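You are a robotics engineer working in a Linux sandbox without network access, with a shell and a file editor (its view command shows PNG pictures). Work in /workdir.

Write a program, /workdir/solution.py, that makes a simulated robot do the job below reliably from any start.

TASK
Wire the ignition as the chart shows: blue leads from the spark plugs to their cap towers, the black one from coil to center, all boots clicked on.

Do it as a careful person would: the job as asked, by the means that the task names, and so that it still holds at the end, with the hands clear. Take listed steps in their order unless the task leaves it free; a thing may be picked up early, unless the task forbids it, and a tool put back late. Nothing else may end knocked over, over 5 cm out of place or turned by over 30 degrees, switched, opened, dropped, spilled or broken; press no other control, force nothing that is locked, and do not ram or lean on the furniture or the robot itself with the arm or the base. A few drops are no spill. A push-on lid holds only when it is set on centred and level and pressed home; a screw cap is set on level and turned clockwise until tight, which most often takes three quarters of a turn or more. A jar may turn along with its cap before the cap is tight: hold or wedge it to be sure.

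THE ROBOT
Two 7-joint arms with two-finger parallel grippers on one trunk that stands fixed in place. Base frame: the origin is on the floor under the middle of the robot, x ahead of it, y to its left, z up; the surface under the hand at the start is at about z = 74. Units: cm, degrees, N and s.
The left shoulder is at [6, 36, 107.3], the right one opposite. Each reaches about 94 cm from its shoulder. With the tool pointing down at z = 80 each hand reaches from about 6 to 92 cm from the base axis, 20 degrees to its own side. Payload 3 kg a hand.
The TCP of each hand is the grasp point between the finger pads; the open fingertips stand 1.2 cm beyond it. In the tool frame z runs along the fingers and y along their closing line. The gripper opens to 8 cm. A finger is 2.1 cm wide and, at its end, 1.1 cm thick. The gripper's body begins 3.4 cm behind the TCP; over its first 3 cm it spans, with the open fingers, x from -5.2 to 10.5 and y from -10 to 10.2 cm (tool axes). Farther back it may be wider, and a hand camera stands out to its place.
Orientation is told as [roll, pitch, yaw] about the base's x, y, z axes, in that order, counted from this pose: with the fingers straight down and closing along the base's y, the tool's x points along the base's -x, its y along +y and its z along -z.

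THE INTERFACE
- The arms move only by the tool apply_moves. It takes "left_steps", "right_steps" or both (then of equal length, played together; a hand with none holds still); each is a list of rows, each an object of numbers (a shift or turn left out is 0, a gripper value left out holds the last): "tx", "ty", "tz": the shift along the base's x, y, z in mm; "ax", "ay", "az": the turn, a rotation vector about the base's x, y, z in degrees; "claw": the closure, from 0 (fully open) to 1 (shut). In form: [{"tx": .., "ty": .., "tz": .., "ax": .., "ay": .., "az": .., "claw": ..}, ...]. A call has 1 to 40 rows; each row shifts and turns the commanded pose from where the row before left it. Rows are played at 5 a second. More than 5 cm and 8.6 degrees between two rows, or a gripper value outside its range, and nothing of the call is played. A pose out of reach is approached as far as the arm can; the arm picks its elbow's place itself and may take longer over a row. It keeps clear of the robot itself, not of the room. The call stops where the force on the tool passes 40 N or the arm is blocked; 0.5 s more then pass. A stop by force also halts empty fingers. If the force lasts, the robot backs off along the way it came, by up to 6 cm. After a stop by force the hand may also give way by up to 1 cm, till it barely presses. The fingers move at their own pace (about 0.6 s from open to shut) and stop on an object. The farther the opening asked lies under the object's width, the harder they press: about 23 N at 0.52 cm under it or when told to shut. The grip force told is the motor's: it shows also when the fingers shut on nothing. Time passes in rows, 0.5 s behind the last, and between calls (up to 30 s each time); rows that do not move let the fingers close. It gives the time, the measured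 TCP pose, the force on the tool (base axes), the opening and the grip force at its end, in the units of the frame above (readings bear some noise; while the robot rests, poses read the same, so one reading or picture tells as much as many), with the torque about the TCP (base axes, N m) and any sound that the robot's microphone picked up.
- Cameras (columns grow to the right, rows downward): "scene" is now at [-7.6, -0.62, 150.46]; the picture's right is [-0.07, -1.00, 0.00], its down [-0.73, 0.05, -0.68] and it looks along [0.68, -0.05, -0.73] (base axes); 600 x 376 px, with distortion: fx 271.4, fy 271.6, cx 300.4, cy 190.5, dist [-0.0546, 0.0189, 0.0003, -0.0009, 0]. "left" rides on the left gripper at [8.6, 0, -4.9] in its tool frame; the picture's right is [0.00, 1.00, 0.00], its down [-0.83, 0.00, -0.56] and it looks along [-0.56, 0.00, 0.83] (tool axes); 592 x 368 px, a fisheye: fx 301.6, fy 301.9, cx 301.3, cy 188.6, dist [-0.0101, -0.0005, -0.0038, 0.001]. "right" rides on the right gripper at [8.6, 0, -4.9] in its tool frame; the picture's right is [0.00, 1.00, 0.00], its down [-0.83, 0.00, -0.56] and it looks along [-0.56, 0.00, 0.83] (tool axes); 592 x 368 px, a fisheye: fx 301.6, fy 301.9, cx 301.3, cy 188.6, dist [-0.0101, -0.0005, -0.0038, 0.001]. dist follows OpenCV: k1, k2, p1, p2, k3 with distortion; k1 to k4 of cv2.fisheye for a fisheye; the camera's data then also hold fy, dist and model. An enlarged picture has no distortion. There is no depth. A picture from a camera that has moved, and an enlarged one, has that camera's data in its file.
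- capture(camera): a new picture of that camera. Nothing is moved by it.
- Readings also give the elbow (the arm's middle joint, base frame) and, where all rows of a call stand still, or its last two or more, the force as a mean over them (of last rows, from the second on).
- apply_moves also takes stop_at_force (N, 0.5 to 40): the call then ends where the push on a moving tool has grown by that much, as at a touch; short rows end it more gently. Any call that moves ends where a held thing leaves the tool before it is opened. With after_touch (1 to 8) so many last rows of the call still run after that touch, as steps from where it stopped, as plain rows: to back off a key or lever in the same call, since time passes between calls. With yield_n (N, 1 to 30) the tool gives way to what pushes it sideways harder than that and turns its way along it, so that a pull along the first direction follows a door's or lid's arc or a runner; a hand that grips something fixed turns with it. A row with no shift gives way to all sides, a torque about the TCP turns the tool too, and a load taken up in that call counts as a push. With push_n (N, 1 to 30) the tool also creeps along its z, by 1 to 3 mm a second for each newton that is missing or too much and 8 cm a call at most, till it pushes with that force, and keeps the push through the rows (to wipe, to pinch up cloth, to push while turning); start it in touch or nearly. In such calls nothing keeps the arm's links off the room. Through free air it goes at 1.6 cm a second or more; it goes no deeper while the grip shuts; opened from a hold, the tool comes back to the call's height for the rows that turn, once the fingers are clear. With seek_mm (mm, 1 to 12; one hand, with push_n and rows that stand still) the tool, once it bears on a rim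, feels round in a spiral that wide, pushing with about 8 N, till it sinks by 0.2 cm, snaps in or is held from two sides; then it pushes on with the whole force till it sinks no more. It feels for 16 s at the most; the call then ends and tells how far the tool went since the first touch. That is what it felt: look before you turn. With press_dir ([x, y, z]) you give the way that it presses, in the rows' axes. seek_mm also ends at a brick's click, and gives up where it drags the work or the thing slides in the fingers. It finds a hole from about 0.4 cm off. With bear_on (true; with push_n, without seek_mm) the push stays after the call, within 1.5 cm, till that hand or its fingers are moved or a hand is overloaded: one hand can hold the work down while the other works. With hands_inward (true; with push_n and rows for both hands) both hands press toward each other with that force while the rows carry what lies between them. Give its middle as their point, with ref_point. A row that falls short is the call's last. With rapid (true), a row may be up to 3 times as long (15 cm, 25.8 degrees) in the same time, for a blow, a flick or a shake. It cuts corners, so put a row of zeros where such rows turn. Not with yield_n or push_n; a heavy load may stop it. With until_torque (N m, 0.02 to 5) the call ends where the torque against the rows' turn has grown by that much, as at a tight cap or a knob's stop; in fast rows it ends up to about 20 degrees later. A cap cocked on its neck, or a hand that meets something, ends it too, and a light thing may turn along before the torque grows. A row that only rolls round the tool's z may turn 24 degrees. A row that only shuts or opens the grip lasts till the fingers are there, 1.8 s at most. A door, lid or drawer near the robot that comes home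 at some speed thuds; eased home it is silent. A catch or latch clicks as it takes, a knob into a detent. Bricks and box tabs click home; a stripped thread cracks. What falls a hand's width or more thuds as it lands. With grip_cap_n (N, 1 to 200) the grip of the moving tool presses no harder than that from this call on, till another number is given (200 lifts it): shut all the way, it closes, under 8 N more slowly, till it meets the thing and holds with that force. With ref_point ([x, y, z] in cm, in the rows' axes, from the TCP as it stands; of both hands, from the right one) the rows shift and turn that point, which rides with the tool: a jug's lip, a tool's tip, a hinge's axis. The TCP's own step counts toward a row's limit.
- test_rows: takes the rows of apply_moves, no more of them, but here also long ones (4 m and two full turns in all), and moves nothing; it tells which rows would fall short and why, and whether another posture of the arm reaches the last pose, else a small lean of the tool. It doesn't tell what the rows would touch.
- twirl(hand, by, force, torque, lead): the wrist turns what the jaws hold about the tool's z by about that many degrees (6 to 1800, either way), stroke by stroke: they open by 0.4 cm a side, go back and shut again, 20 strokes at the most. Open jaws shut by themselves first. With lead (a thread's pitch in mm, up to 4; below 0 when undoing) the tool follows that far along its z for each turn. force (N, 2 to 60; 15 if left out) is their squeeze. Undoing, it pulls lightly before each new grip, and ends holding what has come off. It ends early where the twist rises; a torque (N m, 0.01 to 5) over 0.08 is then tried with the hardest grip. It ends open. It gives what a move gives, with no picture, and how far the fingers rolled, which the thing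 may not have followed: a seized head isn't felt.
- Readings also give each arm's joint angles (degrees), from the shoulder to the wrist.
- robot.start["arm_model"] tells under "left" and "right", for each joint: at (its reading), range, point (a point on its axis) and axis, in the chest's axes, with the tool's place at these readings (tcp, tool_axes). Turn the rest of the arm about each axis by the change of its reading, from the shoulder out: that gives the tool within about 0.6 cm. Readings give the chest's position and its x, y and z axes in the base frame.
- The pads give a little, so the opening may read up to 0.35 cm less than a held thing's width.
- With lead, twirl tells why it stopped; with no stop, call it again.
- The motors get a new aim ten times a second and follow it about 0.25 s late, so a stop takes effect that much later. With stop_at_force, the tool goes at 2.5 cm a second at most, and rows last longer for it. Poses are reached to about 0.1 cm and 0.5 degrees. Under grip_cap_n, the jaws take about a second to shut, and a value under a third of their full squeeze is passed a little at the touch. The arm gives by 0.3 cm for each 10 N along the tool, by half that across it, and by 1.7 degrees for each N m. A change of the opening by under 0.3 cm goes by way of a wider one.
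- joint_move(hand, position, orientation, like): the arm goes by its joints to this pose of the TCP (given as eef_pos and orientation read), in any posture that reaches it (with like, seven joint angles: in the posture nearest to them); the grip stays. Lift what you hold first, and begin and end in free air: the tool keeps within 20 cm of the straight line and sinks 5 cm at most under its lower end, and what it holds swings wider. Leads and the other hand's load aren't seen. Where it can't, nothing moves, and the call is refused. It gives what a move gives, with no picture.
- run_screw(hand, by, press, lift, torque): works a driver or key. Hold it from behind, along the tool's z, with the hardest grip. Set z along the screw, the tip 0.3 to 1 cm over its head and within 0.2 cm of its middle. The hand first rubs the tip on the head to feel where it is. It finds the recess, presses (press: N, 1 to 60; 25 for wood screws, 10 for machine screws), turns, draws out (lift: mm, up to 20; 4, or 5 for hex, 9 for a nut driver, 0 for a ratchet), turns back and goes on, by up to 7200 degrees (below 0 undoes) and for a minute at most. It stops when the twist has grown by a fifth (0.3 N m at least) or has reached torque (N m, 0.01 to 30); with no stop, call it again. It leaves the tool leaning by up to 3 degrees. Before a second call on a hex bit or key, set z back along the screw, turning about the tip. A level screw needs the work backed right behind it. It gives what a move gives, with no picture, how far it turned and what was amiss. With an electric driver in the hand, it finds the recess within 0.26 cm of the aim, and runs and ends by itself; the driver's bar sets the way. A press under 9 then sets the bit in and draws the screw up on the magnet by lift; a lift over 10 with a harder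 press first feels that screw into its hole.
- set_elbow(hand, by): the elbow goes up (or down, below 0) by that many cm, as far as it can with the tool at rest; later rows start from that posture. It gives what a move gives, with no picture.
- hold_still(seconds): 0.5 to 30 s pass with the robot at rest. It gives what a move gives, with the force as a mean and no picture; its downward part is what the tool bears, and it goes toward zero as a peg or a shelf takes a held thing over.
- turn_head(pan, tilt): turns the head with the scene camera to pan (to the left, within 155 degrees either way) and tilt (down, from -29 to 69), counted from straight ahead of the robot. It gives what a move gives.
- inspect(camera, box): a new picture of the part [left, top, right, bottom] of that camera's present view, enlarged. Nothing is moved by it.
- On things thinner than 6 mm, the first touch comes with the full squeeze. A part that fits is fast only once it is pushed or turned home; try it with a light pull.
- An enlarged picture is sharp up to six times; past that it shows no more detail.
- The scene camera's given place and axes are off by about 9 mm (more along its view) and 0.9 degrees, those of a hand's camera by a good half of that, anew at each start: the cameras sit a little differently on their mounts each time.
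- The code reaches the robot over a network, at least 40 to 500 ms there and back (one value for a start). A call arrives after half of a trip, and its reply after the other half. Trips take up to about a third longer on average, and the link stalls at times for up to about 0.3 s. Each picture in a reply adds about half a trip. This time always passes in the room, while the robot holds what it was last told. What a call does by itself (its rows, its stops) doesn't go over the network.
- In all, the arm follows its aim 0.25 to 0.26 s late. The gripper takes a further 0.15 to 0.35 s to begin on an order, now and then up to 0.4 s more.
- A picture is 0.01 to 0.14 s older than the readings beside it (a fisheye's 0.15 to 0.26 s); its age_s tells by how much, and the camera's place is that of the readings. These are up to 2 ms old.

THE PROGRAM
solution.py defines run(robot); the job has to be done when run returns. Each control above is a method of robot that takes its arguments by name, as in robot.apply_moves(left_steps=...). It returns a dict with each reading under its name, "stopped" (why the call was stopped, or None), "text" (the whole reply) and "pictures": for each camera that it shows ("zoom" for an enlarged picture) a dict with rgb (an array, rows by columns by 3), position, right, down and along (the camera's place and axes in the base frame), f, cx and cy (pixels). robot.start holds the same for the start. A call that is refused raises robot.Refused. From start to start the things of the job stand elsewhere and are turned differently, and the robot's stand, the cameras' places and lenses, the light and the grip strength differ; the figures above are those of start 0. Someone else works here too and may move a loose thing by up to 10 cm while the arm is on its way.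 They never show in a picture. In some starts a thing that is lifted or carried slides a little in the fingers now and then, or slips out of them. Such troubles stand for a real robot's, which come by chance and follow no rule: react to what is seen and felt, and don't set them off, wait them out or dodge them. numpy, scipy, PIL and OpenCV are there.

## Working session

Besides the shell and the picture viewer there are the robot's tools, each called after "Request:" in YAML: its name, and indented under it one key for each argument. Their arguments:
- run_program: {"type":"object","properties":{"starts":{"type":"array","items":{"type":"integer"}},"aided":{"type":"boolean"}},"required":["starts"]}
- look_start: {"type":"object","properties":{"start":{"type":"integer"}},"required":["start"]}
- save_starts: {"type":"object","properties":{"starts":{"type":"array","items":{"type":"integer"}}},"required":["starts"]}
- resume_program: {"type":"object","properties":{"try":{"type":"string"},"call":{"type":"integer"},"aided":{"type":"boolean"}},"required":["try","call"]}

Start 0 reads:
time: 0.0
left_eef_pos: [61.05, 17.2, 111.49]
left_orientation: [0.0, 0.0, 0.0]
left_ft_force: [-1.0, -0.6, -1.1]
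left_torque: [0.02, 0.01, 0.01]
left_grip_width: 8.02
left_grip_force: 0.0
left_joint angles: [12.8, 4.3, 6.2, 106.7, -0.5, 69.1, 19.2]
left_elbow: [16.13, 32.62, 138.02]
right_eef_pos: [52.63, -34.47, 105.3]
right_orientation: [0.0, 0.0, 0.0]
right_ft_force: [0.1, -0.3, 0.3]
right_torque: [-0.02, 0.02, 0.01]
right_grip_width: 8.02
right_grip_force: 0.1
right_joint angles: [1.9, -12.6, 0.0, 135.6, 0.0, 57.1, 1.9]
right_elbow: [7.12, -35.99, 139.81]
chest position: [0.02, -0.01, 107.28]
chest axes: [[1.0, 0.0, 0.0], [0.0, 1.0, 0.0], [0.0, 0.0, 1.0]]
head pan, tilt: [-4.0, 47.2]
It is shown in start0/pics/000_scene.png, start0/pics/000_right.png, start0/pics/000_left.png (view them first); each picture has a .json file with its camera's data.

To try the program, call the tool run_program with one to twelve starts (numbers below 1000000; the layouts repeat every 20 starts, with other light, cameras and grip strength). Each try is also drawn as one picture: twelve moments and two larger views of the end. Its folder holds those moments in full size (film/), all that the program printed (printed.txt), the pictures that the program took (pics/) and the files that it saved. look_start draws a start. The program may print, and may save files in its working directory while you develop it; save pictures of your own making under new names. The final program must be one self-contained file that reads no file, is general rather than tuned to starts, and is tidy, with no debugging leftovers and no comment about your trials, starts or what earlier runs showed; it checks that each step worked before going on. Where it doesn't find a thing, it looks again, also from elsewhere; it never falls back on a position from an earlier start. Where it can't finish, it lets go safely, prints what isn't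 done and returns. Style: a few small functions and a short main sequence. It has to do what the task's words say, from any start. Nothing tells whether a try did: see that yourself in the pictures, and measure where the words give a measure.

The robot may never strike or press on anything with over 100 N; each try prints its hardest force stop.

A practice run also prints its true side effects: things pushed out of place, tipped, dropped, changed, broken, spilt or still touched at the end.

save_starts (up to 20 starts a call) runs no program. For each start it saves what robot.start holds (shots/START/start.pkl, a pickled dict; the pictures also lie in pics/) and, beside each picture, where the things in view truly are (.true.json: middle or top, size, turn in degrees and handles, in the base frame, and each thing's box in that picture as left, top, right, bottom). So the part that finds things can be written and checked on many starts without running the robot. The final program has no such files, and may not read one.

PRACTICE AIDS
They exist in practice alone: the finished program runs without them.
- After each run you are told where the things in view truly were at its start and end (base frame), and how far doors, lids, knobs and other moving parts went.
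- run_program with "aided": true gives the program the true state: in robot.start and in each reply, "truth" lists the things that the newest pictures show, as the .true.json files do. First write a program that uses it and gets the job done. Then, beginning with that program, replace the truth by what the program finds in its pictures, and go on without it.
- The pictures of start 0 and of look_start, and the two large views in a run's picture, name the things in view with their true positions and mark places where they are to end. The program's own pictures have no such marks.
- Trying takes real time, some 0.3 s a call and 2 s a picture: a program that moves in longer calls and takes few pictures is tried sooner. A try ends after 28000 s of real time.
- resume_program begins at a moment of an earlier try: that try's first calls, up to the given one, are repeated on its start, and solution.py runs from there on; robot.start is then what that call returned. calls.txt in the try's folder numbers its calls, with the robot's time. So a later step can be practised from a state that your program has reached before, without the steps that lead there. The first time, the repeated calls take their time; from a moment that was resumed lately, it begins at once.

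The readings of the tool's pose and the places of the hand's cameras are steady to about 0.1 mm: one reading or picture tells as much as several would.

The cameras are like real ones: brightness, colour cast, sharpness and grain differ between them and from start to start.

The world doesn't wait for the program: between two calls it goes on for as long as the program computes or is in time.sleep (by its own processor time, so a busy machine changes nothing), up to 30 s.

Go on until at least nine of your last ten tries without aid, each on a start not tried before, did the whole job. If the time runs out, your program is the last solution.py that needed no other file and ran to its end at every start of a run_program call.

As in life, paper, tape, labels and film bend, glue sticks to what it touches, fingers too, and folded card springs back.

```bash
cd /workdir; ls -laR . | head -50; cat start0/pics/*.json; nproc; free -g; python3 -c "import cv2, scipy, numpy; print(cv2.__version__, scipy.__version__, numpy.__version__)"
```

```text
.:
total 16
drwxr-xr-x  4 agent agent 4096 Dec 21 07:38 .
drwxr-xr-x 22 root  root  4096 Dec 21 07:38 ..
drwxr-xr-x  2 agent agent 4096 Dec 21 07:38 pics
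drwxr-xr-x  3 agent agent 4096 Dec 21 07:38 start0

./pics:
total 8
drwxr-xr-x 2 agent agent 4096 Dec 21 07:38 .
drwxr-xr-x 4 agent agent 4096 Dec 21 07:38 ..

./start0:
total 12
drwxr-xr-x 3 agent agent 4096 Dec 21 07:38 .
drwxr-xr-x 4 agent agent 4096 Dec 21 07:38 ..
drwxr-xr-x 2 agent agent 4096 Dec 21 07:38 pics

./start0/pics:
total 908
drwxr-xr-x 2 agent agent   4096 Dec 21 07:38 .
drwxr-xr-x 3 agent agent   4096 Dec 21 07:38 ..
-rw-r--r-- 1 agent agent    269 Jan  1  1970 000_left.json
-rw-r--r-- 1 agent agent 303408 Jan  1  1970 000_left.png
-rw-r--r-- 1 agent agent    268 Jan  1  1970 000_right.json
-rw-r--r-- 1 agent agent 287807 Jan  1  1970 000_right.png
-rw-r--r-- 1 agent agent    274 Jan  1  1970 000_scene.json
-rw-r--r-- 1 agent agent 309185 Jan  1  1970 000_scene.png
{"position": [52.42, 17.17, 116.34], "right": [-0.0007, 1.0, 0.0008], "down": [0.8262, 0.0001, 0.5633], "along": [0.5633, 0.001, -0.8262], "f": 301.6, "cx": 301.3, "cy": 188.6, "fy": 301.9, "dist": [-0.0101, -0.0005, -0.0038, 0.001], "model": "fisheye", "age_s": 0.188}{"position": [43.93, -34.39, 110.18], "right": [-0.0005, 1.0, 0.0008], "down": [0.8263, 0.0, 0.5633], "along": [0.5633, 0.0009, -0.8263], "f": 301.6, "cx": 301.3, "cy": 188.6, "fy": 301.9, "dist": [-0.0101, -0.0005, -0.0038, 0.001], "model": "fisheye", "age_s": 0.228}{"position": [-7.6, -0.62, 150.46], "right": [-0.0703, -0.9975, 0.0], "down": [-0.7317, 0.0516, -0.6797], "along": [0.678, -0.0478, -0.7335], "f": 271.4, "cx": 300.4, "cy": 190.5, "fy": 271.6, "dist": [-0.0546, 0.0189, 0.0003, -0.0009, 0], "model": "radial", "age_s": 0.038}2
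               total        used        free      shared  buff/cache   available
Mem:               3           0           3           0           0           3
Swap:              0           0           0
4.12.0 1.16.1 2.3.5
```

View /workdir/start0/pics/000_scene.png

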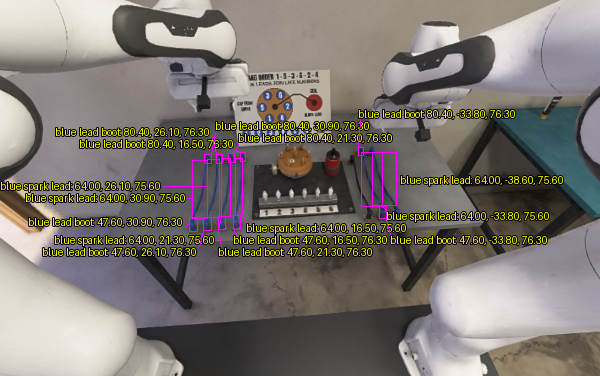

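View /workdir/start0/pics/000_right.png

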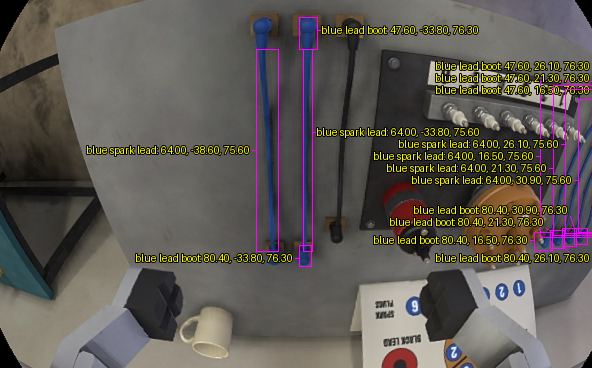

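View /workdir/start0/pics/000_left.png

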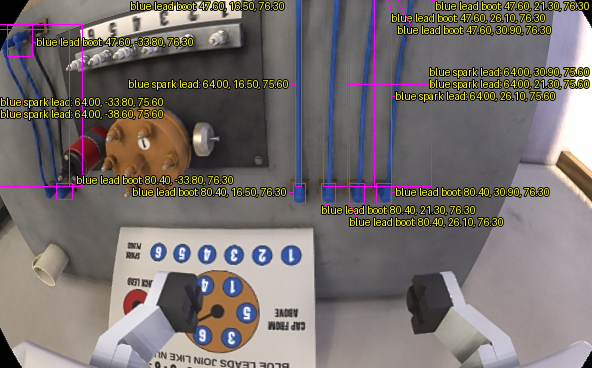

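Request:
save_starts:
  starts: [0,1,2,3,4,5,6,7,8,9,10,11,12,13,14,15,16,17,18,19]

```text
shots/0: start.pkl, pics/000_scene.true.json, pics/000_right.true.json, pics/000_left.true.json
shots/1: start.pkl, pics/000_scene.true.json, pics/000_right.true.json, pics/000_left.true.json
shots/2: start.pkl, pics/000_scene.true.json, pics/000_right.true.json, pics/000_left.true.json
shots/3: start.pkl, pics/000_scene.true.json, pics/000_right.true.json, pics/000_left.true.json
shots/4: start.pkl, pics/000_scene.true.json, pics/000_right.true.json, pics/000_left.true.json
shots/5: start.pkl, pics/000_scene.true.json, pics/000_right.true.json, pics/000_left.true.json
shots/6: start.pkl, pics/000_scene.true.json, pics/000_right.true.json, pics/000_left.true.json
shots/7: start.pkl, pics/000_scene.true.json, pics/000_right.true.json, pics/000_left.true.json
shots/8: start.pkl, pics/000_scene.true.json, pics/000_right.true.json, pics/000_left.true.json
shots/9: start.pkl, pics/000_scene.true.json, pics/000_right.true.json, pics/000_left.true.json
shots/10: start.pkl, pics/000_scene.true.json, pics/000_right.true.json, pics/000_left.true.json
shots/11: start.pkl, pics/000_scene.true.json, pics/000_right.true.json, pics/000_left.true.json
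shots/12: start.pkl, pics/000_scene.true.json, pics/000_right.true.json, pics/000_left.true.json
shots/13: start.pkl, pics/000_scene.true.json, pics/000_right.true.json, pics/000_left.true.json
shots/14: start.pkl, pics/000_scene.true.json, pics/000_right.true.json, pics/000_left.true.json
shots/15: start.pkl, pics/000_scene.true.json, pics/000_right.true.json, pics/000_left.true.json
shots/16: start.pkl, pics/000_scene.true.json, pics/000_right.true.json, pics/000_left.true.json
shots/17: start.pkl, pics/000_scene.true.json, pics/000_right.true.json, pics/000_left.true.json
shots/18: start.pkl, pics/000_scene.true.json, pics/000_right.true.json, pics/000_left.true.json
shots/19: start.pkl, pics/000_scene.true.json, pics/000_right.true.json, pics/000_left.true.json
```

```bash
cd /workdir; ls shots/0 shots/0/pics; cat shots/0/pics/000_scene.true.json; python3 -c "
import pickle
d=pickle.load(open('shots/0/start.pkl','rb'))
for k,v in d.items():
    if k!='pictures': print(k, repr(v)[:3000])
for k,v in d['pictures'].items(): print(k, {a:(b if a!='rgb' else b.shape) for a,b in v.items()})
"
```

```text
shots/0:
pics
start.pkl

shots/0/pics:
000_left.json
000_left.png
000_left.true.json
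000_right.json
000_right.png
000_right.true.json
000_scene.json
000_scene.png
000_scene.true.json
{"time_s": 0.0, "things": [{"name": "blue spark lead", "centre": [64.0, 16.5, 75.6], "corners": [[78.7, 16.5, 77.2], [78.7, 16.5, 77.2], [49.3, 16.5, 77.2], [49.3, 16.5, 77.2]], "top_z": 77.2, "box": [235, 158, 242, 215]}, {"name": "blue lead boot", "centre": [80.4, 16.5, 76.3], "size": [3.1, 1.9, 3.4], "yaw": -180.0, "tilt": 0, "foot_top_z": [74.6, 78.0], "box": [240, 152, 245, 161]}, {"name": "blue lead boot", "centre": [47.6, 16.5, 76.3], "size": [3.1, 1.9, 3.4], "yaw": 0.0, "tilt": 0, "foot_top_z": [74.6, 78.0], "box": [233, 215, 240, 229]}, {"name": "blue spark lead", "centre": [64.0, 21.3, 75.6], "corners": [[78.7, 21.3, 77.2], [78.7, 21.3, 77.2], [49.3, 21.3, 77.2], [49.3, 21.3, 77.2]], "top_z": 77.2, "box": [221, 158, 230, 216]}, {"name": "blue lead boot", "centre": [80.4, 21.3, 76.3], "size": [3.1, 1.9, 3.4], "yaw": -180.0, "tilt": 0, "foot_top_z": [74.6, 78.0], "box": [228, 153, 234, 162]}, {"name": "blue lead boot", "centre": [47.6, 21.3, 76.3], "size": [3.1, 1.9, 3.4], "yaw": 0.0, "tilt": 0, "foot_top_z": [74.6, 78.0], "box": [218, 216, 225, 229]}, {"name": "blue spark lead", "centre": [64.0, 26.1, 75.6], "corners": [[78.7, 26.1, 77.2], [78.7, 26.1, 77.2], [49.3, 26.1, 77.2], [49.3, 26.1, 77.2]], "top_z": 77.2, "box": [207, 159, 219, 217]}, {"name": "blue lead boot", "centre": [80.4, 26.1, 76.3], "size": [3.1, 1.9, 3.4], "yaw": -180.0, "tilt": 0, "foot_top_z": [74.6, 78.0], "box": [216, 154, 222, 163]}, {"name": "blue lead boot", "centre": [47.6, 26.1, 76.3], "size": [3.1, 1.9, 3.4], "yaw": 0.0, "tilt": 0, "foot_top_z": [74.6, 78.0], "box": [203, 217, 211, 230]}, {"name": "blue spark lead", "centre": [64.0, 30.9, 75.6], "corners": [[78.7, 30.9, 77.2], [78.7, 30.9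, 77.2], [49.3, 30.9, 77.2], [49.3, 30.9, 77.2]], "top_z": 77.2, "box": [192, 160, 207, 218]}, {"name": "blue lead boot", "centre": [80.4, 30.9, 76.3], "size": [3.1, 1.9, 3.4], "yaw": -180.0, "tilt": 0, "foot_top_z": [74.6, 78.0], "box": [204, 154, 211, 163]}, {"name": "blue lead boot", "centre": [47.6, 30.9, 76.3], "size": [3.1, 1.9, 3.4], "yaw": 0.0, "tilt": 0, "foot_top_z": [74.6, 78.0], "box": [189, 217, 197, 231]}, {"name": "blue spark lead", "centre": [64.0, -33.8, 75.6], "corners": [[78.7, -33.8, 77.2], [78.7, -33.8, 77.2], [49.3, -33.8, 77.2], [49.3, -33.8, 77.2]], "top_z": 77.2, "box": [361, 152, 382, 206]}, {"name": "blue lead boot", "centre": [80.4, -33.8, 76.3], "size": [3.1, 1.9, 3.4], "yaw": -180.0, "tilt": 0, "foot_top_z": [74.6, 78.0], "box": [358, 147, 363, 155]}, {"name": "blue lead boot", "centre": [47.6, -33.8, 76.3], "size": [3.1, 1.9, 3.4], "yaw": 0.0, "tilt": 0, "foot_top_z": [74.6, 78.0], "box": [379, 206, 386, 218]}, {"name": "blue spark lead", "centre": [64.0, -38.6, 75.6], "corners": [[78.7, -38.6, 77.2], [78.7, -38.6, 77.2], [49.3, -38.6, 77.2], [49.3, -38.6, 77.2]], "top_z": 77.2, "box": [372, 152, 396, 205]}]}stopped None
text 'time: 0.0\nleft_eef_pos: [61.05, 17.2, 111.49]\nleft_orientation: [0.0, 0.0, 0.0]\nleft_ft_force: [-1.0, -0.6, -1.1]\nleft_torque: [0.02, 0.01, 0.01]\nleft_grip_width: 8.02\nleft_grip_force: 0.0\nleft_joint angles: [12.8, 4.3, 6.2, 106.7, -0.5, 69.1, 19.2]\nleft_elbow: [16.13, 32.62, 138.02]\nright_eef_pos: [52.63, -34.47, 105.3]\nright_orientation: [0.0, 0.0, 0.0]\nright_ft_force: [0.1, -0.3, 0.3]\nright_torque: [-0.02, 0.02, 0.01]\nright_grip_width: 8.02\nright_grip_force: 0.1\nright_joint angles: [1.9, -12.6, 0.0, 135.6, 0.0, 57.1, 1.9]\nright_elbow: [7.12, -35.99, 139.81]\nchest position: [0.02, -0.01, 107.28]\nchest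 axes: [[1.0, 0.0, 0.0], [0.0, 1.0, 0.0], [0.0, 0.0, 1.0]]\nhead pan, tilt: [-4.0, 47.2]'
time 0.0
left_eef_pos [61.05, 17.2, 111.49]
left_orientation [0.0, 0.0, 0.0]
left_ft_force [-1.0, -0.6, -1.1]
left_torque [0.02, 0.01, 0.01]
left_grip_width 8.02
left_grip_force 0.0
left_joint angles [12.8, 4.3, 6.2, 106.7, -0.5, 69.1, 19.2]
left_elbow [16.13, 32.62, 138.02]
right_eef_pos [52.63, -34.47, 105.3]
right_orientation [0.0, 0.0, 0.0]
right_ft_force [0.1, -0.3, 0.3]
right_torque [-0.02, 0.02, 0.01]
right_grip_width 8.02
right_grip_force 0.1
right_joint angles [1.9, -12.6, 0.0, 135.6, 0.0, 57.1, 1.9]
right_elbow [7.12, -35.99, 139.81]
chest position [0.02, -0.01, 107.28]
chest axes [[1.0, 0.0, 0.0], [0.0, 1.0, 0.0], [0.0, 0.0, 1.0]]
head pan, tilt [-4.0, 47.2]
arm_model {'left': {'at': [12.8, 4.27, 6.23, 106.69, -0.5, 69.06, 19.2], 'range': [[-164.0, 164.0], [-99.0, 99.0], [-164.0, 164.0], [6.0, 174.0], [-164.0, 164.0], [-33.0, 179.0], [-209.0, 119.0]], 'point': [[6.0, 36.0, 0.0], [6.0, 36.0, 0.0], [8.3, 35.48, 31.51], [16.07, 32.79, 30.9], [52.75, 20.1, 24.88], [52.75, 20.1, 24.88], [61.06, 17.2, 14.18]], 'axis': [[0.0, 0.0, -1.0], [0.2216, 0.9751, 0.0], [-0.0727, 0.0165, -0.9972], [0.3259, 0.9454, -0.0081], [-0.882, 0.3071, 0.3574], [0.3288, 0.9444, 0.0], [0.0, 0.0, 1.0]], 'slides': [False, False, False, False, False, False, False], 'tcp': [61.06, 17.2, 4.18], 'tool_axes': [[-1.0, 0.0, 0.0], [0.0, 1.0, 0.0], [0.0, 0.0, -1.0]]}, 'right': {'at': [1.89, -12.64, -0.01, 135.57, 0.0, 57.08, 1.88], 'range': [[-164.0, 164.0], [-99.0, 99.0], [-164.0, 164.0], [6.0, 174.0], [-164.0, 164.0], [-33.0, 179.0], [-209.0, 119.0]], 'point': [[6.0, -36.0, 0.0], [6.0, -36.0, 0.0], [-0.91, -36.23, 30.83], [7.13, -35.96, 32.64], [43.83, -34.76, 18.69], [43.83, -34.76, 18.69], [52.62, -34.47, 7.99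]], 'axis': [[0.0, 0.0, 1.0], [-0.0329, 0.9995, 0.0], [-0.2188, -0.0072, 0.9757], [-0.0328, 0.9995, 0.0], [0.8389, 0.0275, -0.5436], [-0.0328, 0.9995, 0.0], [-0.0001, 0.0, -1.0]], 'slides': [False, False, False, False, False, False, False], 'tcp': [52.62, -34.47, -2.01], 'tool_axes': [[-1.0, 0.0, 0.0001], [0.0, 1.0, 0.0], [-0.0001, 0.0, -1.0]]}}
scene {'position': array([ -7.6 ,  -0.62, 150.46]), 'right': array([-0.0703, -0.9975,  0.    ]), 'down': array([-0.7317,  0.0516, -0.6797]), 'along': array([ 0.678 , -0.0478, -0.7335]), 'f': 271.4, 'cx': 300.4, 'cy': 190.5, 'fy': 271.6, 'dist': array([-0.0546,  0.0189,  0.0003, -0.0009,  0.    ]), 'model': 'radial', 'age_s': 0.038, 'rgb': (376, 600, 3)}
right {'position': array([ 43.93, -34.39, 110.18]), 'right': array([-5.e-04,  1.e+00,  8.e-04]), 'down': array([0.8263, 0.    , 0.5633]), 'along': array([ 0.5633,  0.0009, -0.8263]), 'f': 301.6, 'cx': 301.3, 'cy': 188.6, 'fy': 301.9, 'dist': array([-0.0101, -0.0005, -0.0038,  0.001 ]), 'model': 'fisheye', 'age_s': 0.228, 'rgb': (368, 592, 3)}
left {'position': array([ 52.42,  17.17, 116.34]), 'right': array([-7.e-04,  1.e+00,  8.e-04]), 'down': array([8.262e-01, 1.000e-04, 5.633e-01]), 'along': array([ 0.5633,  0.001 , -0.8262]), 'f': 301.6, 'cx': 301.3, 'cy': 188.6, 'fy': 301.9, 'dist': array([-0.0101, -0.0005, -0.0038,  0.001 ]), 'model': 'fisheye', 'age_s': 0.188, 'rgb': (368, 592, 3)}
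```

```bash
cd /workdir; mkdir -p v; python3 -c "
import pickle, numpy as np, cv2
for g in range(2):
  ims=[]
  for s in range(g*10,g*10+10):
    d=pickle.load(open(f'shots/{s}/start.pkl','rb'))
    im=d['pictures']['scene']['rgb'][30:280,130:470]
    im=cv2.resize(im,None,fx=1.5,fy=1.5,interpolation=cv2.INTER_CUBIC).copy()
    cv2.putText(im,str(s),(5,20),0,0.7,(255,255,0),2)
    ims.append(im)
  ims+= [ims[0]*0]*2
  cv2.imwrite(f'v/sc{g}.png',np.vstack([np.hstack(ims[i*3:i*3+3]) for i in range(4)])[...,::-1])
"
```

```text
(no output)
```

View /workdir/v/sc0.png

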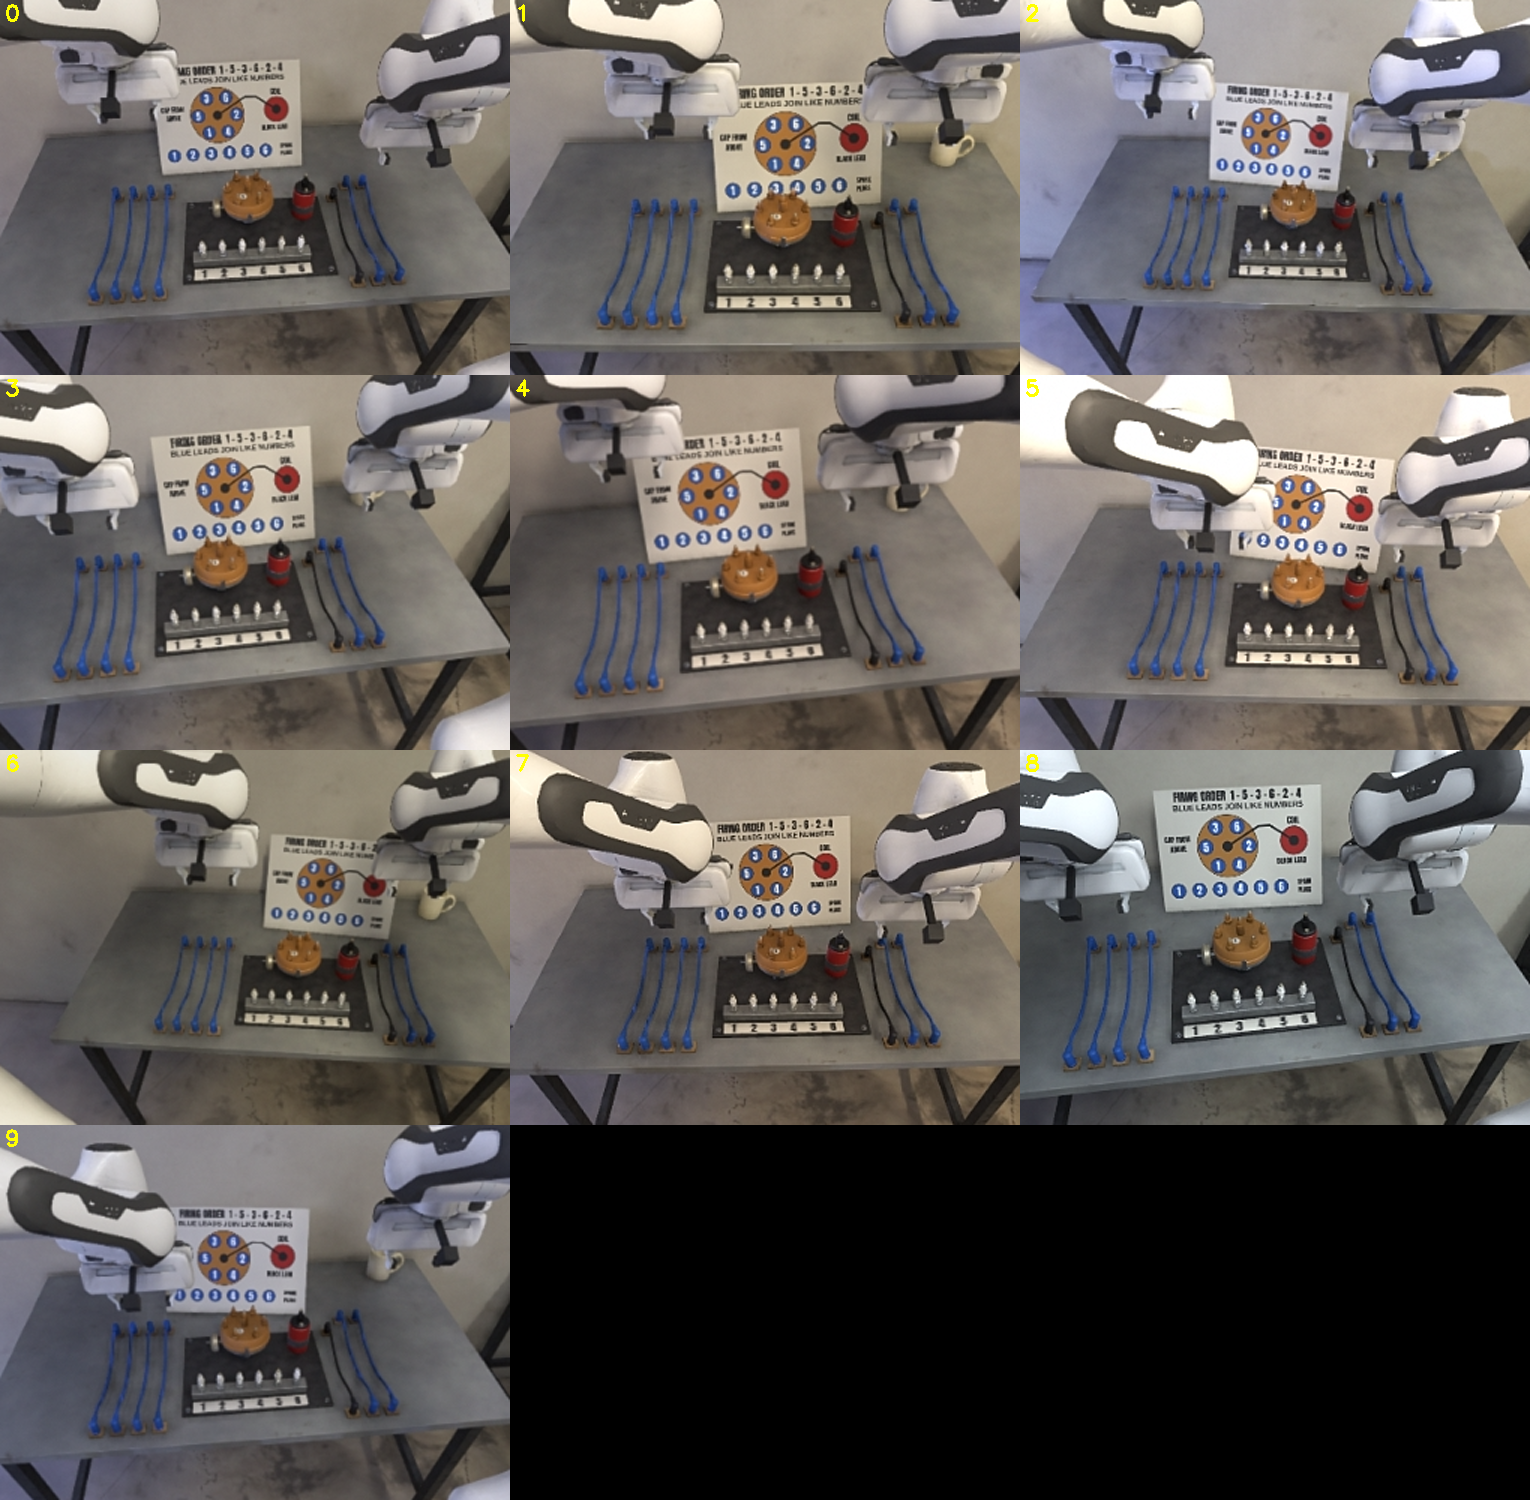

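View /workdir/v/sc1.png

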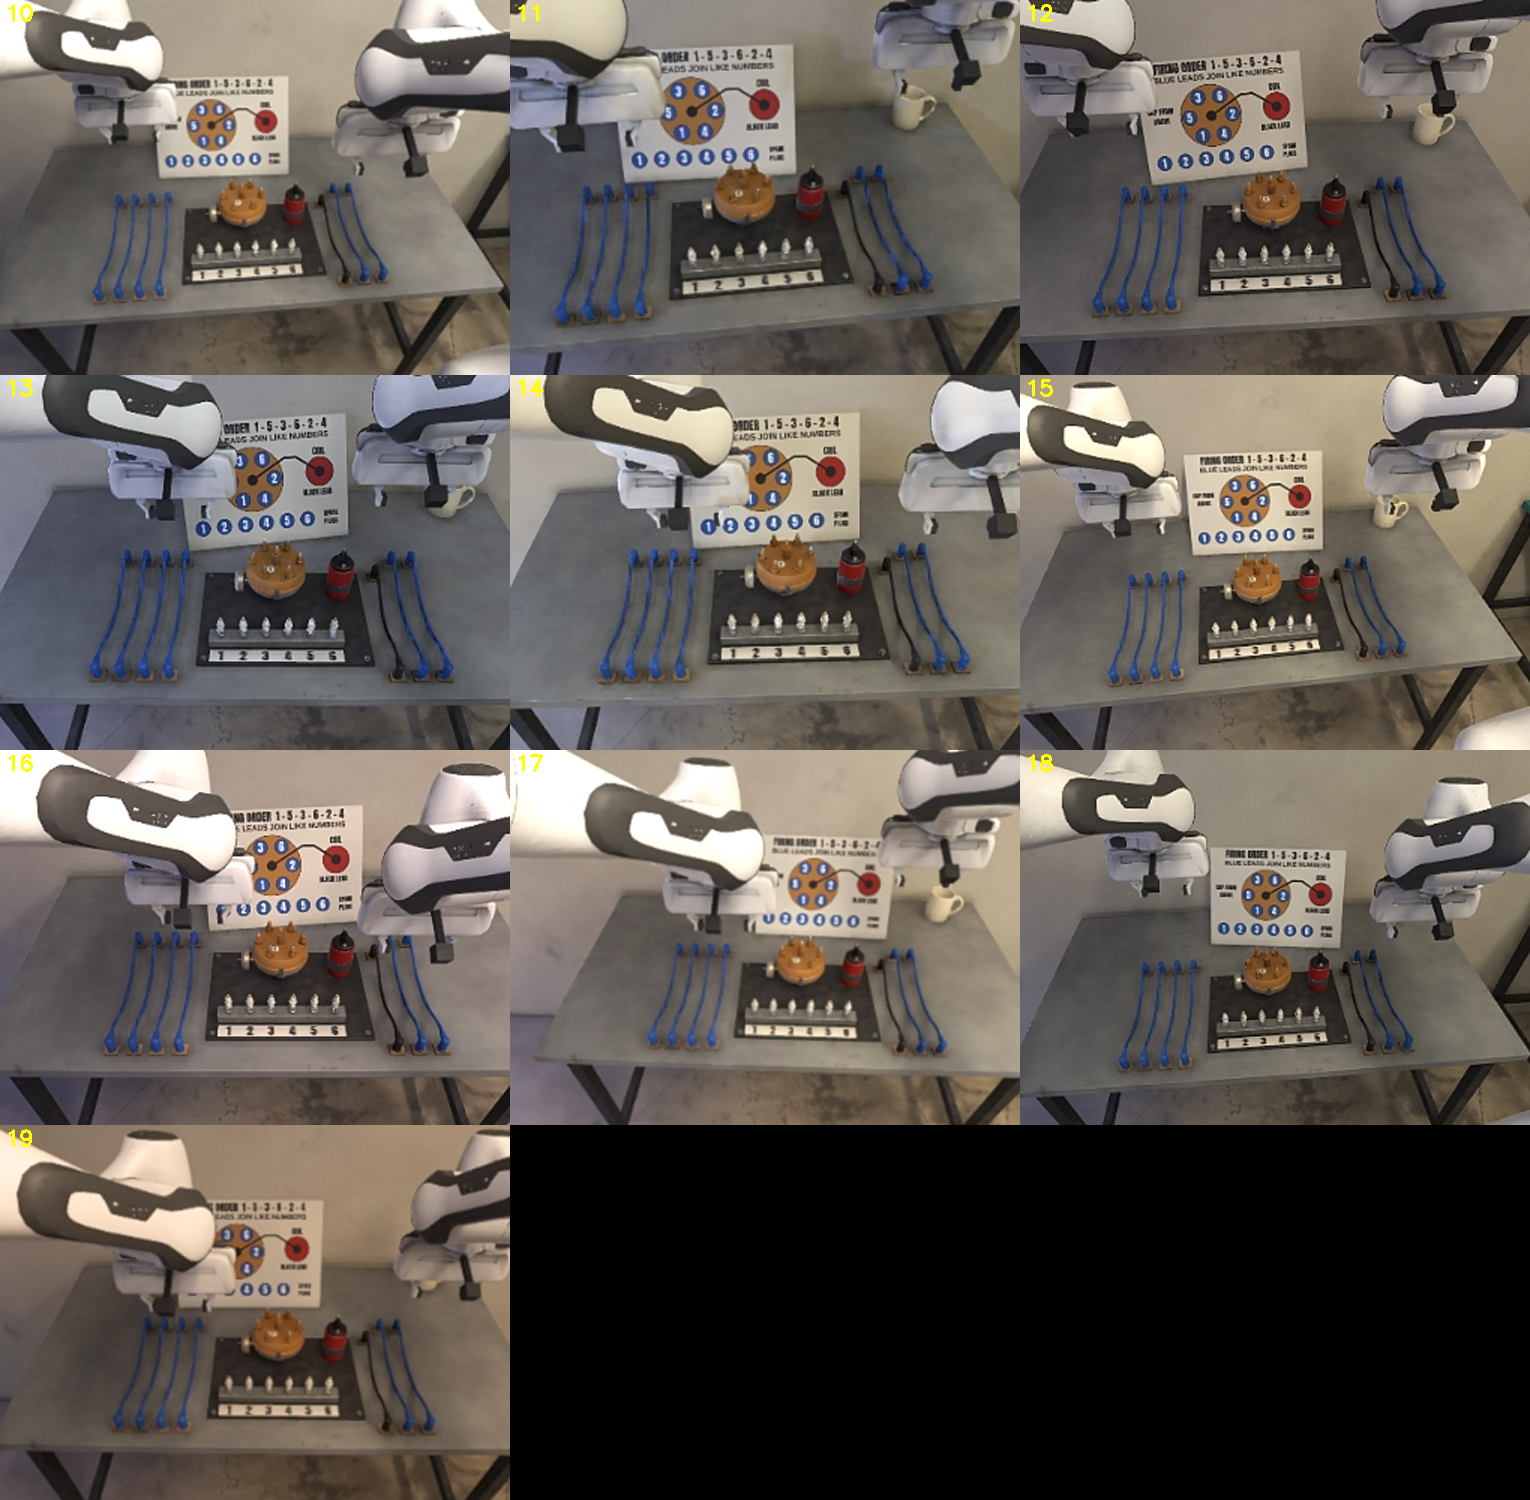

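```bash
cd /workdir; python3 -c "
import json,pickle
for s in range(20):
    th={}
    for c in ['scene','left','right']:
        for t in json.load(open(f'shots/{s}/pics/000_{c}.true.json'))['things']:
            th[(t['name'],tuple(t['centre']))]=t
    d=pickle.load(open(f'shots/{s}/start.pkl','rb'))
    print(s,d['left_eef_pos'],d['right_eef_pos'],d['left_orientation'],d['right_orientation'],d['chest position'],d['head pan, tilt'], set(k[0] for k in th))
    print('   ',[(k[1],t.get('yaw')) for k,t in th.items() if 'boot' in k[0]][:4])
    print('   ',[(k) for k,t in th.items() if 'blue' not in k[0]])
"
```

```text
0 [61.05, 17.2, 111.49] [52.63, -34.47, 105.3] [0.0, 0.0, 0.0] [0.0, 0.0, 0.0] [0.02, -0.01, 107.28] [-4.0, 47.2] {'blue spark lead', 'blue lead boot'}
    [((80.4, 16.5, 76.3), -180.0), ((47.6, 16.5, 76.3), 0.0), ((80.4, 21.3, 76.3), -180.0), ((47.6, 21.3, 76.3), 0.0)]
    []
1 [58.57, 13.02, 110.98] [54.6, -25.4, 112.25] [0.0, 0.0, 0.0] [0.0, 0.0, 0.0] [0.0, -0.02, 107.29] [-0.8, 45.7] {'blue spark lead', 'blue lead boot'}
    [((80.4, 16.5, 76.3), 180.0), ((47.6, 16.5, 76.3), 0.0), ((80.4, 21.3, 76.3), 180.0), ((47.6, 21.3, 76.3), 0.0)]
    []
2 [64.66, 22.83, 111.4] [52.47, -23.71, 108.95] [0.0, 0.0, 0.0] [0.0, 0.0, 0.0] [0.01, 0.0, 107.3] [0.7, 47.3] {'blue spark lead', 'blue lead boot'}
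    [((80.4, 16.5, 76.3), 180.0), ((47.6, 16.5, 76.3), 0.0), ((80.4, 21.3, 76.3), 180.0), ((47.6, 21.3, 76.3), 0.0)]
    []
3 [54.16, 18.54, 106.79] [54.61, -36.46, 106.51] [0.0, 0.0, 0.0] [0.0, 0.0, 0.0] [-0.0, -0.01, 107.31] [-8.5, 47.6] {'blue spark lead', 'blue lead boot'}
    [((80.4, 16.5, 76.3), 180.0), ((47.6, 16.5, 76.3), 0.0), ((80.4, 21.3, 76.3), 180.0), ((47.6, 21.3, 76.3), 0.0)]
    []
4 [68.23, 15.21, 109.97] [50.82, -24.72, 111.93] [0.0, 0.0, 0.0] [0.0, 0.0, 0.0] [-0.02, -0.0, 107.3] [-6.0, 46.6] {'blue spark lead', 'blue lead boot'}
    [((80.4, 16.5, 76.3), 180.0), ((47.6, 16.5, 76.3), 0.0), ((80.4, 21.3, 76.3), 180.0), ((47.6, 21.3, 76.3), 0.0)]
    []
5 [53.39, 11.04, 105.53] [53.46, -26.73, 103.3] [0.0, 0.0, 0.0] [0.0, 0.0, 0.0] [0.01, 0.01, 107.31] [0.1, 46.3] {'blue spark lead', 'blue lead boot'}
    [((80.4, 16.5, 76.3), 180.0), ((47.6, 16.5, 76.3), 0.0), ((80.4, 21.3, 76.3), 180.0), ((47.6, 21.3, 76.3), 0.0)]
    []
6 [59.47, 15.63, 111.18] [61.82, -28.03, 108.33] [0.0, 0.0, 0.0] [0.0, 0.0, 0.0] [-0.01, -0.02, 107.3] [2.9, 47.2] {'blue spark lead', 'blue lead boot'}
    [((80.4, 16.5, 76.3), -180.0), ((47.6, 16.5, 76.3), 0.0), ((80.4, 21.3, 76.3), -180.0), ((47.6, 21.3, 76.3), 0.0)]
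    []
7 [55.86, 15.02, 103.2] [51.5, -27.34, 102.61] [0.0, 0.0, 0.0] [0.0, 0.0, 0.0] [0.0, -0.0, 107.3] [-2.0, 46.5] {'blue spark lead', 'blue lead boot'}
    [((80.4, 16.5, 76.3), -180.0), ((47.6, 16.5, 76.3), 0.0), ((80.4, 21.3, 76.3), -180.0), ((47.6, 21.3, 76.3), 0.0)]
    []
8 [55.83, 19.14, 104.69] [51.75, -30.61, 103.48] [0.0, 0.0, 0.0] [0.0, 0.0, 0.0] [-0.02, 0.01, 107.28] [-6.7, 47.1] {'blue spark lead', 'blue lead boot'}
    [((80.4, 16.5, 76.3), 180.0), ((47.6, 16.5, 76.3), 0.0), ((80.4, 21.3, 76.3), 180.0), ((47.6, 21.3, 76.3), 0.0)]
    []
9 [56.76, 15.12, 102.94] [55.31, -37.07, 110.07] [0.0, 0.0, 0.0] [0.0, 0.0, 0.0] [0.0, 0.02, 107.29] [-4.9, 46.5] {'blue spark lead', 'blue lead boot'}
    [((80.4, 16.5, 76.3), 180.0), ((47.6, 16.5, 76.3), 0.0), ((80.4, 21.3, 76.3), 180.0), ((47.6, 21.3, 76.3), 0.0)]
    []
10 [66.3, 18.2, 106.02] [45.21, -29.09, 110.59] [0.0, 0.0, 0.0] [0.0, 0.0, 0.0] [-0.0, -0.01, 107.29] [-5.9, 47.0] {'blue spark lead', 'blue lead boot'}
    [((80.4, 16.5, 76.3), -180.0), ((47.6, 16.5, 76.3), 0.0), ((80.4, 21.3, 76.3), -180.0), ((47.6, 21.3, 76.3), 0.0)]
    []
11 [49.94, 16.05, 111.42] [57.64, -34.0, 112.47] [0.0, 0.0, 0.0] [0.0, 0.0, 0.0] [0.0, -0.0, 107.29] [-7.0, 47.0] {'blue spark lead', 'blue lead boot'}
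    [((80.4, 16.5, 76.3), -180.0), ((47.6, 16.5, 76.3), 0.0), ((80.4, 21.3, 76.3), -180.0), ((47.6, 21.3, 76.3), 0.0)]
    []
12 [60.32, 24.03, 108.17] [57.77, -28.17, 111.28] [0.0, 0.0, 0.0] [0.0, 0.0, 0.0] [-0.0, 0.02, 107.3] [-3.8, 46.2] {'blue spark lead', 'blue lead boot'}
    [((80.4, 16.5, 76.3), -180.0), ((47.6, 16.5, 76.3), 0.0), ((80.4, 21.3, 76.3), -180.0), ((47.6, 21.3, 76.3), 0.0)]
    []
13 [59.96, 12.71, 104.53] [58.37, -25.86, 108.29] [0.0, 0.0, 0.0] [0.0, 0.0, 0.0] [0.01, 0.0, 107.3] [1.3, 47.2] {'blue spark lead', 'blue lead boot'}
    [((80.4, 16.5, 76.3), 180.0), ((47.6, 16.5, 76.3), 0.0), ((80.4, 21.3, 76.3), 180.0), ((47.6, 21.3, 76.3), 0.0)]
    []
14 [57.78, 11.99, 103.25] [47.64, -29.01, 108.6] [0.0, 0.0, 0.0] [0.0, 0.0, 0.0] [-0.01, -0.01, 107.29] [-1.0, 46.7] {'blue spark lead', 'blue lead boot'}
    [((80.4, 16.5, 76.3), 180.0), ((47.6, 16.5, 76.3), 0.0), ((80.4, 21.3, 76.3), 180.0), ((47.6, 21.3, 76.3), 0.0)]
    []
15 [65.15, 20.46, 103.37] [51.53, -33.67, 113.06] [0.0, 0.0, 0.0] [0.0, 0.0, 0.0] [-0.0, 0.02, 107.29] [-7.5, 46.0] {'blue spark lead', 'blue lead boot'}
    [((80.4, 16.5, 76.3), 180.0), ((47.6, 16.5, 76.3), 0.0), ((80.4, 21.3, 76.3), 180.0), ((47.6, 21.3, 76.3), 0.0)]
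    []
16 [52.76, 11.04, 104.77] [47.52, -25.58, 102.8] [0.0, 0.0, 0.0] [0.0, 0.0, 0.0] [0.01, -0.01, 107.3] [0.0, 47.0] {'blue spark lead', 'blue lead boot'}
    [((80.4, 16.5, 76.3), 180.0), ((47.6, 16.5, 76.3), 0.0), ((80.4, 21.3, 76.3), 180.0), ((47.6, 21.3, 76.3), 0.0)]
    []
17 [52.68, 11.78, 106.28] [60.99, -27.27, 111.9] [0.0, 0.0, 0.0] [0.0, 0.0, 0.0] [0.0, -0.01, 107.31] [1.6, 46.0] {'blue spark lead', 'blue lead boot'}
    [((80.4, 16.5, 76.3), 180.0), ((47.6, 16.5, 76.3), 0.0), ((80.4, 21.3, 76.3), 180.0), ((47.6, 21.3, 76.3), 0.0)]
    []
18 [67.83, 16.87, 109.4] [52.72, -34.5, 106.25] [0.0, 0.0, 0.0] [0.0, 0.0, 0.0] [0.01, 0.01, 107.31] [-4.2, 45.6] {'blue spark lead', 'blue lead boot'}
    [((80.4, 16.5, 76.3), -180.0), ((47.6, 16.5, 76.3), 0.0), ((80.4, 21.3, 76.3), -180.0), ((47.6, 21.3, 76.3), 0.0)]
    []
19 [51.53, 13.77, 105.36] [57.67, -35.44, 104.31] [0.0, 0.0, 0.0] [0.0, 0.0, 0.0] [0.02, -0.01, 107.31] [0.0, 46.5] {'blue spark lead', 'blue lead boot'}
    [((80.4, 16.5, 76.3), 180.0), ((47.6, 16.5, 76.3), 0.0), ((80.4, 21.3, 76.3), 180.0), ((47.6, 21.3, 76.3), 0.0)]
    []
```

```bash
cd /workdir; cat > solution.py <<'EOF'
import numpy as np, pickle
from scipy.spatial.transform import Rotation as Rot
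def run(robot):
    s=robot.start
    print(s.get('truth'))
    st={'r':s}
    def go(hand,pos,rpy=(0,0,0),claw=None):
        r=st['r']
        p=np.array(r[hand+'_eef_pos']); R=Rot.from_euler('xyz',r[hand+'_orientation'],degrees=True)
        d=np.array(pos)-p; w=(Rot.from_euler('xyz',rpy,degrees=True)*R.inv()).as_rotvec(degrees=True)
        n=int(max(np.linalg.norm(d)/3,np.linalg.norm(w)/7))+1
        row=dict(tx=d[0]*10/n,ty=d[1]*10/n,tz=d[2]*10/n,ax=w[0]/n,ay=w[1]/n,az=w[2]/n)
        if claw is not None: row['claw']=claw
        r=robot.apply_moves(**{hand+'_steps':[row]*n+[{}]})
        st['r']=r
        print(r['text'], list(r['pictures']))
        return r
    go('left',[55,40,105]); go('right',[55,-45,105])
    r=robot.inspect(camera='scene',box=[230,55,350,170]); print(r['text'], {k:v for k,v in r['pictures']['zoom'].items() if k!='rgb'}, r['pictures']['zoom']['rgb'].shape)
    robot.inspect(camera='scene',box=[245,135,355,225])
    robot.inspect(camera='scene',box=[175,190,255,240])
    go('left',[47.6,21.3,84])
    r=robot.capture(camera='left'); print(r['text'])
    robot.inspect(camera='left',box=[200,150,400,300])
    go('left',[47.6,21.3,100])
    go('left',[74,-5,98])
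    r=robot.capture(camera='left')
    robot.inspect(camera='left',box=[150,100,450,330])
    go('left',[56,-5,92])
    r=robot.capture(camera='left')
    robot.inspect(camera='left',box=[150,100,450,330])
    print(r.get('truth'))
EOF
```

```text
(no output)
```

Request:
run_program:
  starts: [0]
  aided: true

```text
start 0: the program ran to its end; ended at 16 s after 15 calls; force stops 0; side effects: none; picture: runs/002_start0/film.png
truly, at the start (base frame, cm): blue spark lead middle [64.0, 16.5, 75.6]; blue lead boot middle [80.4, 16.5, 76.3], turned -180.0 degrees; blue lead boot middle [47.6, 16.5, 76.3], turned 0.0 degrees; blue spark lead middle [64.0, 21.3, 75.6]; blue lead boot middle [80.4, 21.3, 76.3], turned -180.0 degrees; blue lead boot middle [47.6, 21.3, 76.3], turned 0.0 degrees; blue spark lead middle [64.0, 26.1, 75.6]; blue lead boot middle [80.4, 26.1, 76.3], turned -180.0 degrees; blue lead boot middle [47.6, 26.1, 76.3], turned 0.0 degrees; blue spark lead middle [64.0, 30.9, 75.6]; blue lead boot middle [80.4, 30.9, 76.3], turned -180.0 degrees; blue lead boot middle [47.6, 30.9, 76.3], turned 0.0 degrees; blue spark lead middle [64.0, -33.8, 75.6]; blue lead boot middle [80.4, -33.8, 76.3], turned -180.0 degrees; blue lead boot middle [47.6, -33.8, 76.3], turned 0.0 degrees; blue spark lead middle [64.0, -38.6, 75.6]
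truly, at the end (base frame, cm): blue spark lead middle [64.0, 16.5, 75.6]; blue lead boot middle [80.4, 16.5, 76.3], turned -180.0 degrees; blue lead boot middle [47.6, 16.5, 76.3], turned 0.0 degrees; blue spark lead middle [64.0, 21.3, 75.6]; blue lead boot middle [80.4, 21.3, 76.3], turned -180.0 degrees; blue lead boot middle [47.6, 21.3, 76.3], turned 0.0 degrees; blue spark lead middle [64.0, 26.1, 75.6]; blue lead boot middle [80.4, 26.1, 76.3], turned -180.0 degrees; blue lead boot middle [47.6, 26.1, 76.3], turned 0.0 degrees; blue spark lead middle [64.0, 30.9, 75.6]; blue lead boot middle [80.4, 30.9, 76.3], turned -180.0 degrees; blue lead boot middle [47.6, 30.9, 76.3], turned 0.0 degrees; blue spark lead middle [64.0, -33.8, 75.6]; blue lead boot middle [80.4, -33.8, 76.3], turned -180.0 degrees; blue lead boot middle [47.6, -33.8, 76.3], turned 0.0 degrees; blue spark lead middle [64.0, -38.6, 75.6]
ion: [0.02, -0.01, 107.28]
chest axes: [[1.0, 0.0, 0.0], [0.0, 1.0, 0.0001], [0.0, -0.0001, 1.0]]
head pan, tilt: [-4.0, 47.2] []
[{'name': 'blue spark lead', 'centre': [64.0, 16.5, 75.6], 'corners': [[78.7, 16.5, 77.2], [78.7, 16.5, 77.2], [49.3, 16.5, 77.2], [49.3, 16.5, 77.2]], 'top_z': 77.2}, {'name': 'blue lead boot', 'centre': [80.4, 16.5, 76.3], 'size': [3.1, 1.9, 3.4], 'yaw': -180.0, 'tilt': 0, 'foot_top_z': [74.6, 78.0]}, {'name': 'blue lead boot', 'centre': [47.6, 16.5, 76.3], 'size': [3.1, 1.9, 3.4], 'yaw': 0.0, 'tilt': 0, 'foot_top_z': [74.6, 78.0]}, {'name': 'blue spark lead', 'centre': [64.0, 21.3, 75.6], 'corners': [[78.7, 21.3, 77.2], [78.7, 21.3, 77.2], [49.3, 21.3, 77.2], [49.3, 21.3, 77.2]], 'top_z': 77.2}, {'name': 'blue lead boot', 'centre': [80.4, 21.3, 76.3], 'size': [3.1, 1.9, 3.4], 'yaw': -180.0, 'tilt': 0, 'foot_top_z': [74.6, 78.0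]}, {'name': 'blue lead boot', 'centre': [47.6, 21.3, 76.3], 'size': [3.1, 1.9, 3.4], 'yaw': 0.0, 'tilt': 0, 'foot_top_z': [74.6, 78.0]}, {'name': 'blue spark lead', 'centre': [64.0, 26.1, 75.6], 'corners': [[78.7, 26.1, 77.2], [78.7, 26.1, 77.2], [49.3, 26.1, 77.2], [49.3, 26.1, 77.2]], 'top_z': 77.2}, {'name': 'blue lead boot', 'centre': [80.4, 26.1, 76.3], 'size': [3.1, 1.9, 3.4], 'yaw': -180.0, 'tilt': 0, 'foot_top_z': [74.6, 78.0]}, {'name': 'blue lead boot', 'centre': [47.6, 26.1, 76.3], 'size': [3.1, 1.9, 3.4], 'yaw': 0.0, 'tilt': 0, 'foot_top_z': [74.6, 78.0]}, {'name': 'blue spark lead', 'centre': [64.0, 30.9, 75.6], 'corners': [[78.7, 30.9, 77.2], [78.7, 30.9, 77.2], [49.3, 30.9, 77.2], [49.3, 30.9, 77.2]], 'top_z': 77.2}, {'name': 'blue lead boot', 'centre': [80.4, 30.9, 76.3], 'size': [3.1, 1.9, 3.4], 'yaw': -180.0, 'tilt': 0, 'foot_top_z': [74.6, 78.0]}, {'name': 'blue lead boot', 'centre': [47.6, 30.9, 76.3], 'size': [3.1, 1.9, 3.4], 'yaw': 0.0, 'tilt': 0, 'foot_top_z': [74.6, 78.0]}, {'name': 'blue spark lead', 'centre': [64.0, -33.8, 75.6], 'corners': [[78.7, -33.8, 77.2], [78.7, -33.8, 77.2], [49.3, -33.8, 77.2], [49.3, -33.8, 77.2]], 'top_z': 77.2}, {'name': 'blue lead boot', 'centre': [80.4, -33.8, 76.3], 'size': [3.1, 1.9, 3.4], 'yaw': -180.0, 'tilt': 0, 'foot_top_z': [74.6, 78.0]}, {'name': 'blue lead boot', 'centre': [47.6, -33.8, 76.3], 'size': [3.1, 1.9, 3.4], 'yaw': 0.0, 'tilt': 0, 'foot_top_z': [74.6, 78.0]}, {'name': 'blue spark lead', 'centre': [64.0, -38.6, 75.6], 'corners': [[78.7, -38.6, 77.2], [78.7, -38.6, 77.2], [49.3, -38.6, 77.2], [49.3, -38.6, 77.2]], 'top_z': 77.2}]
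```

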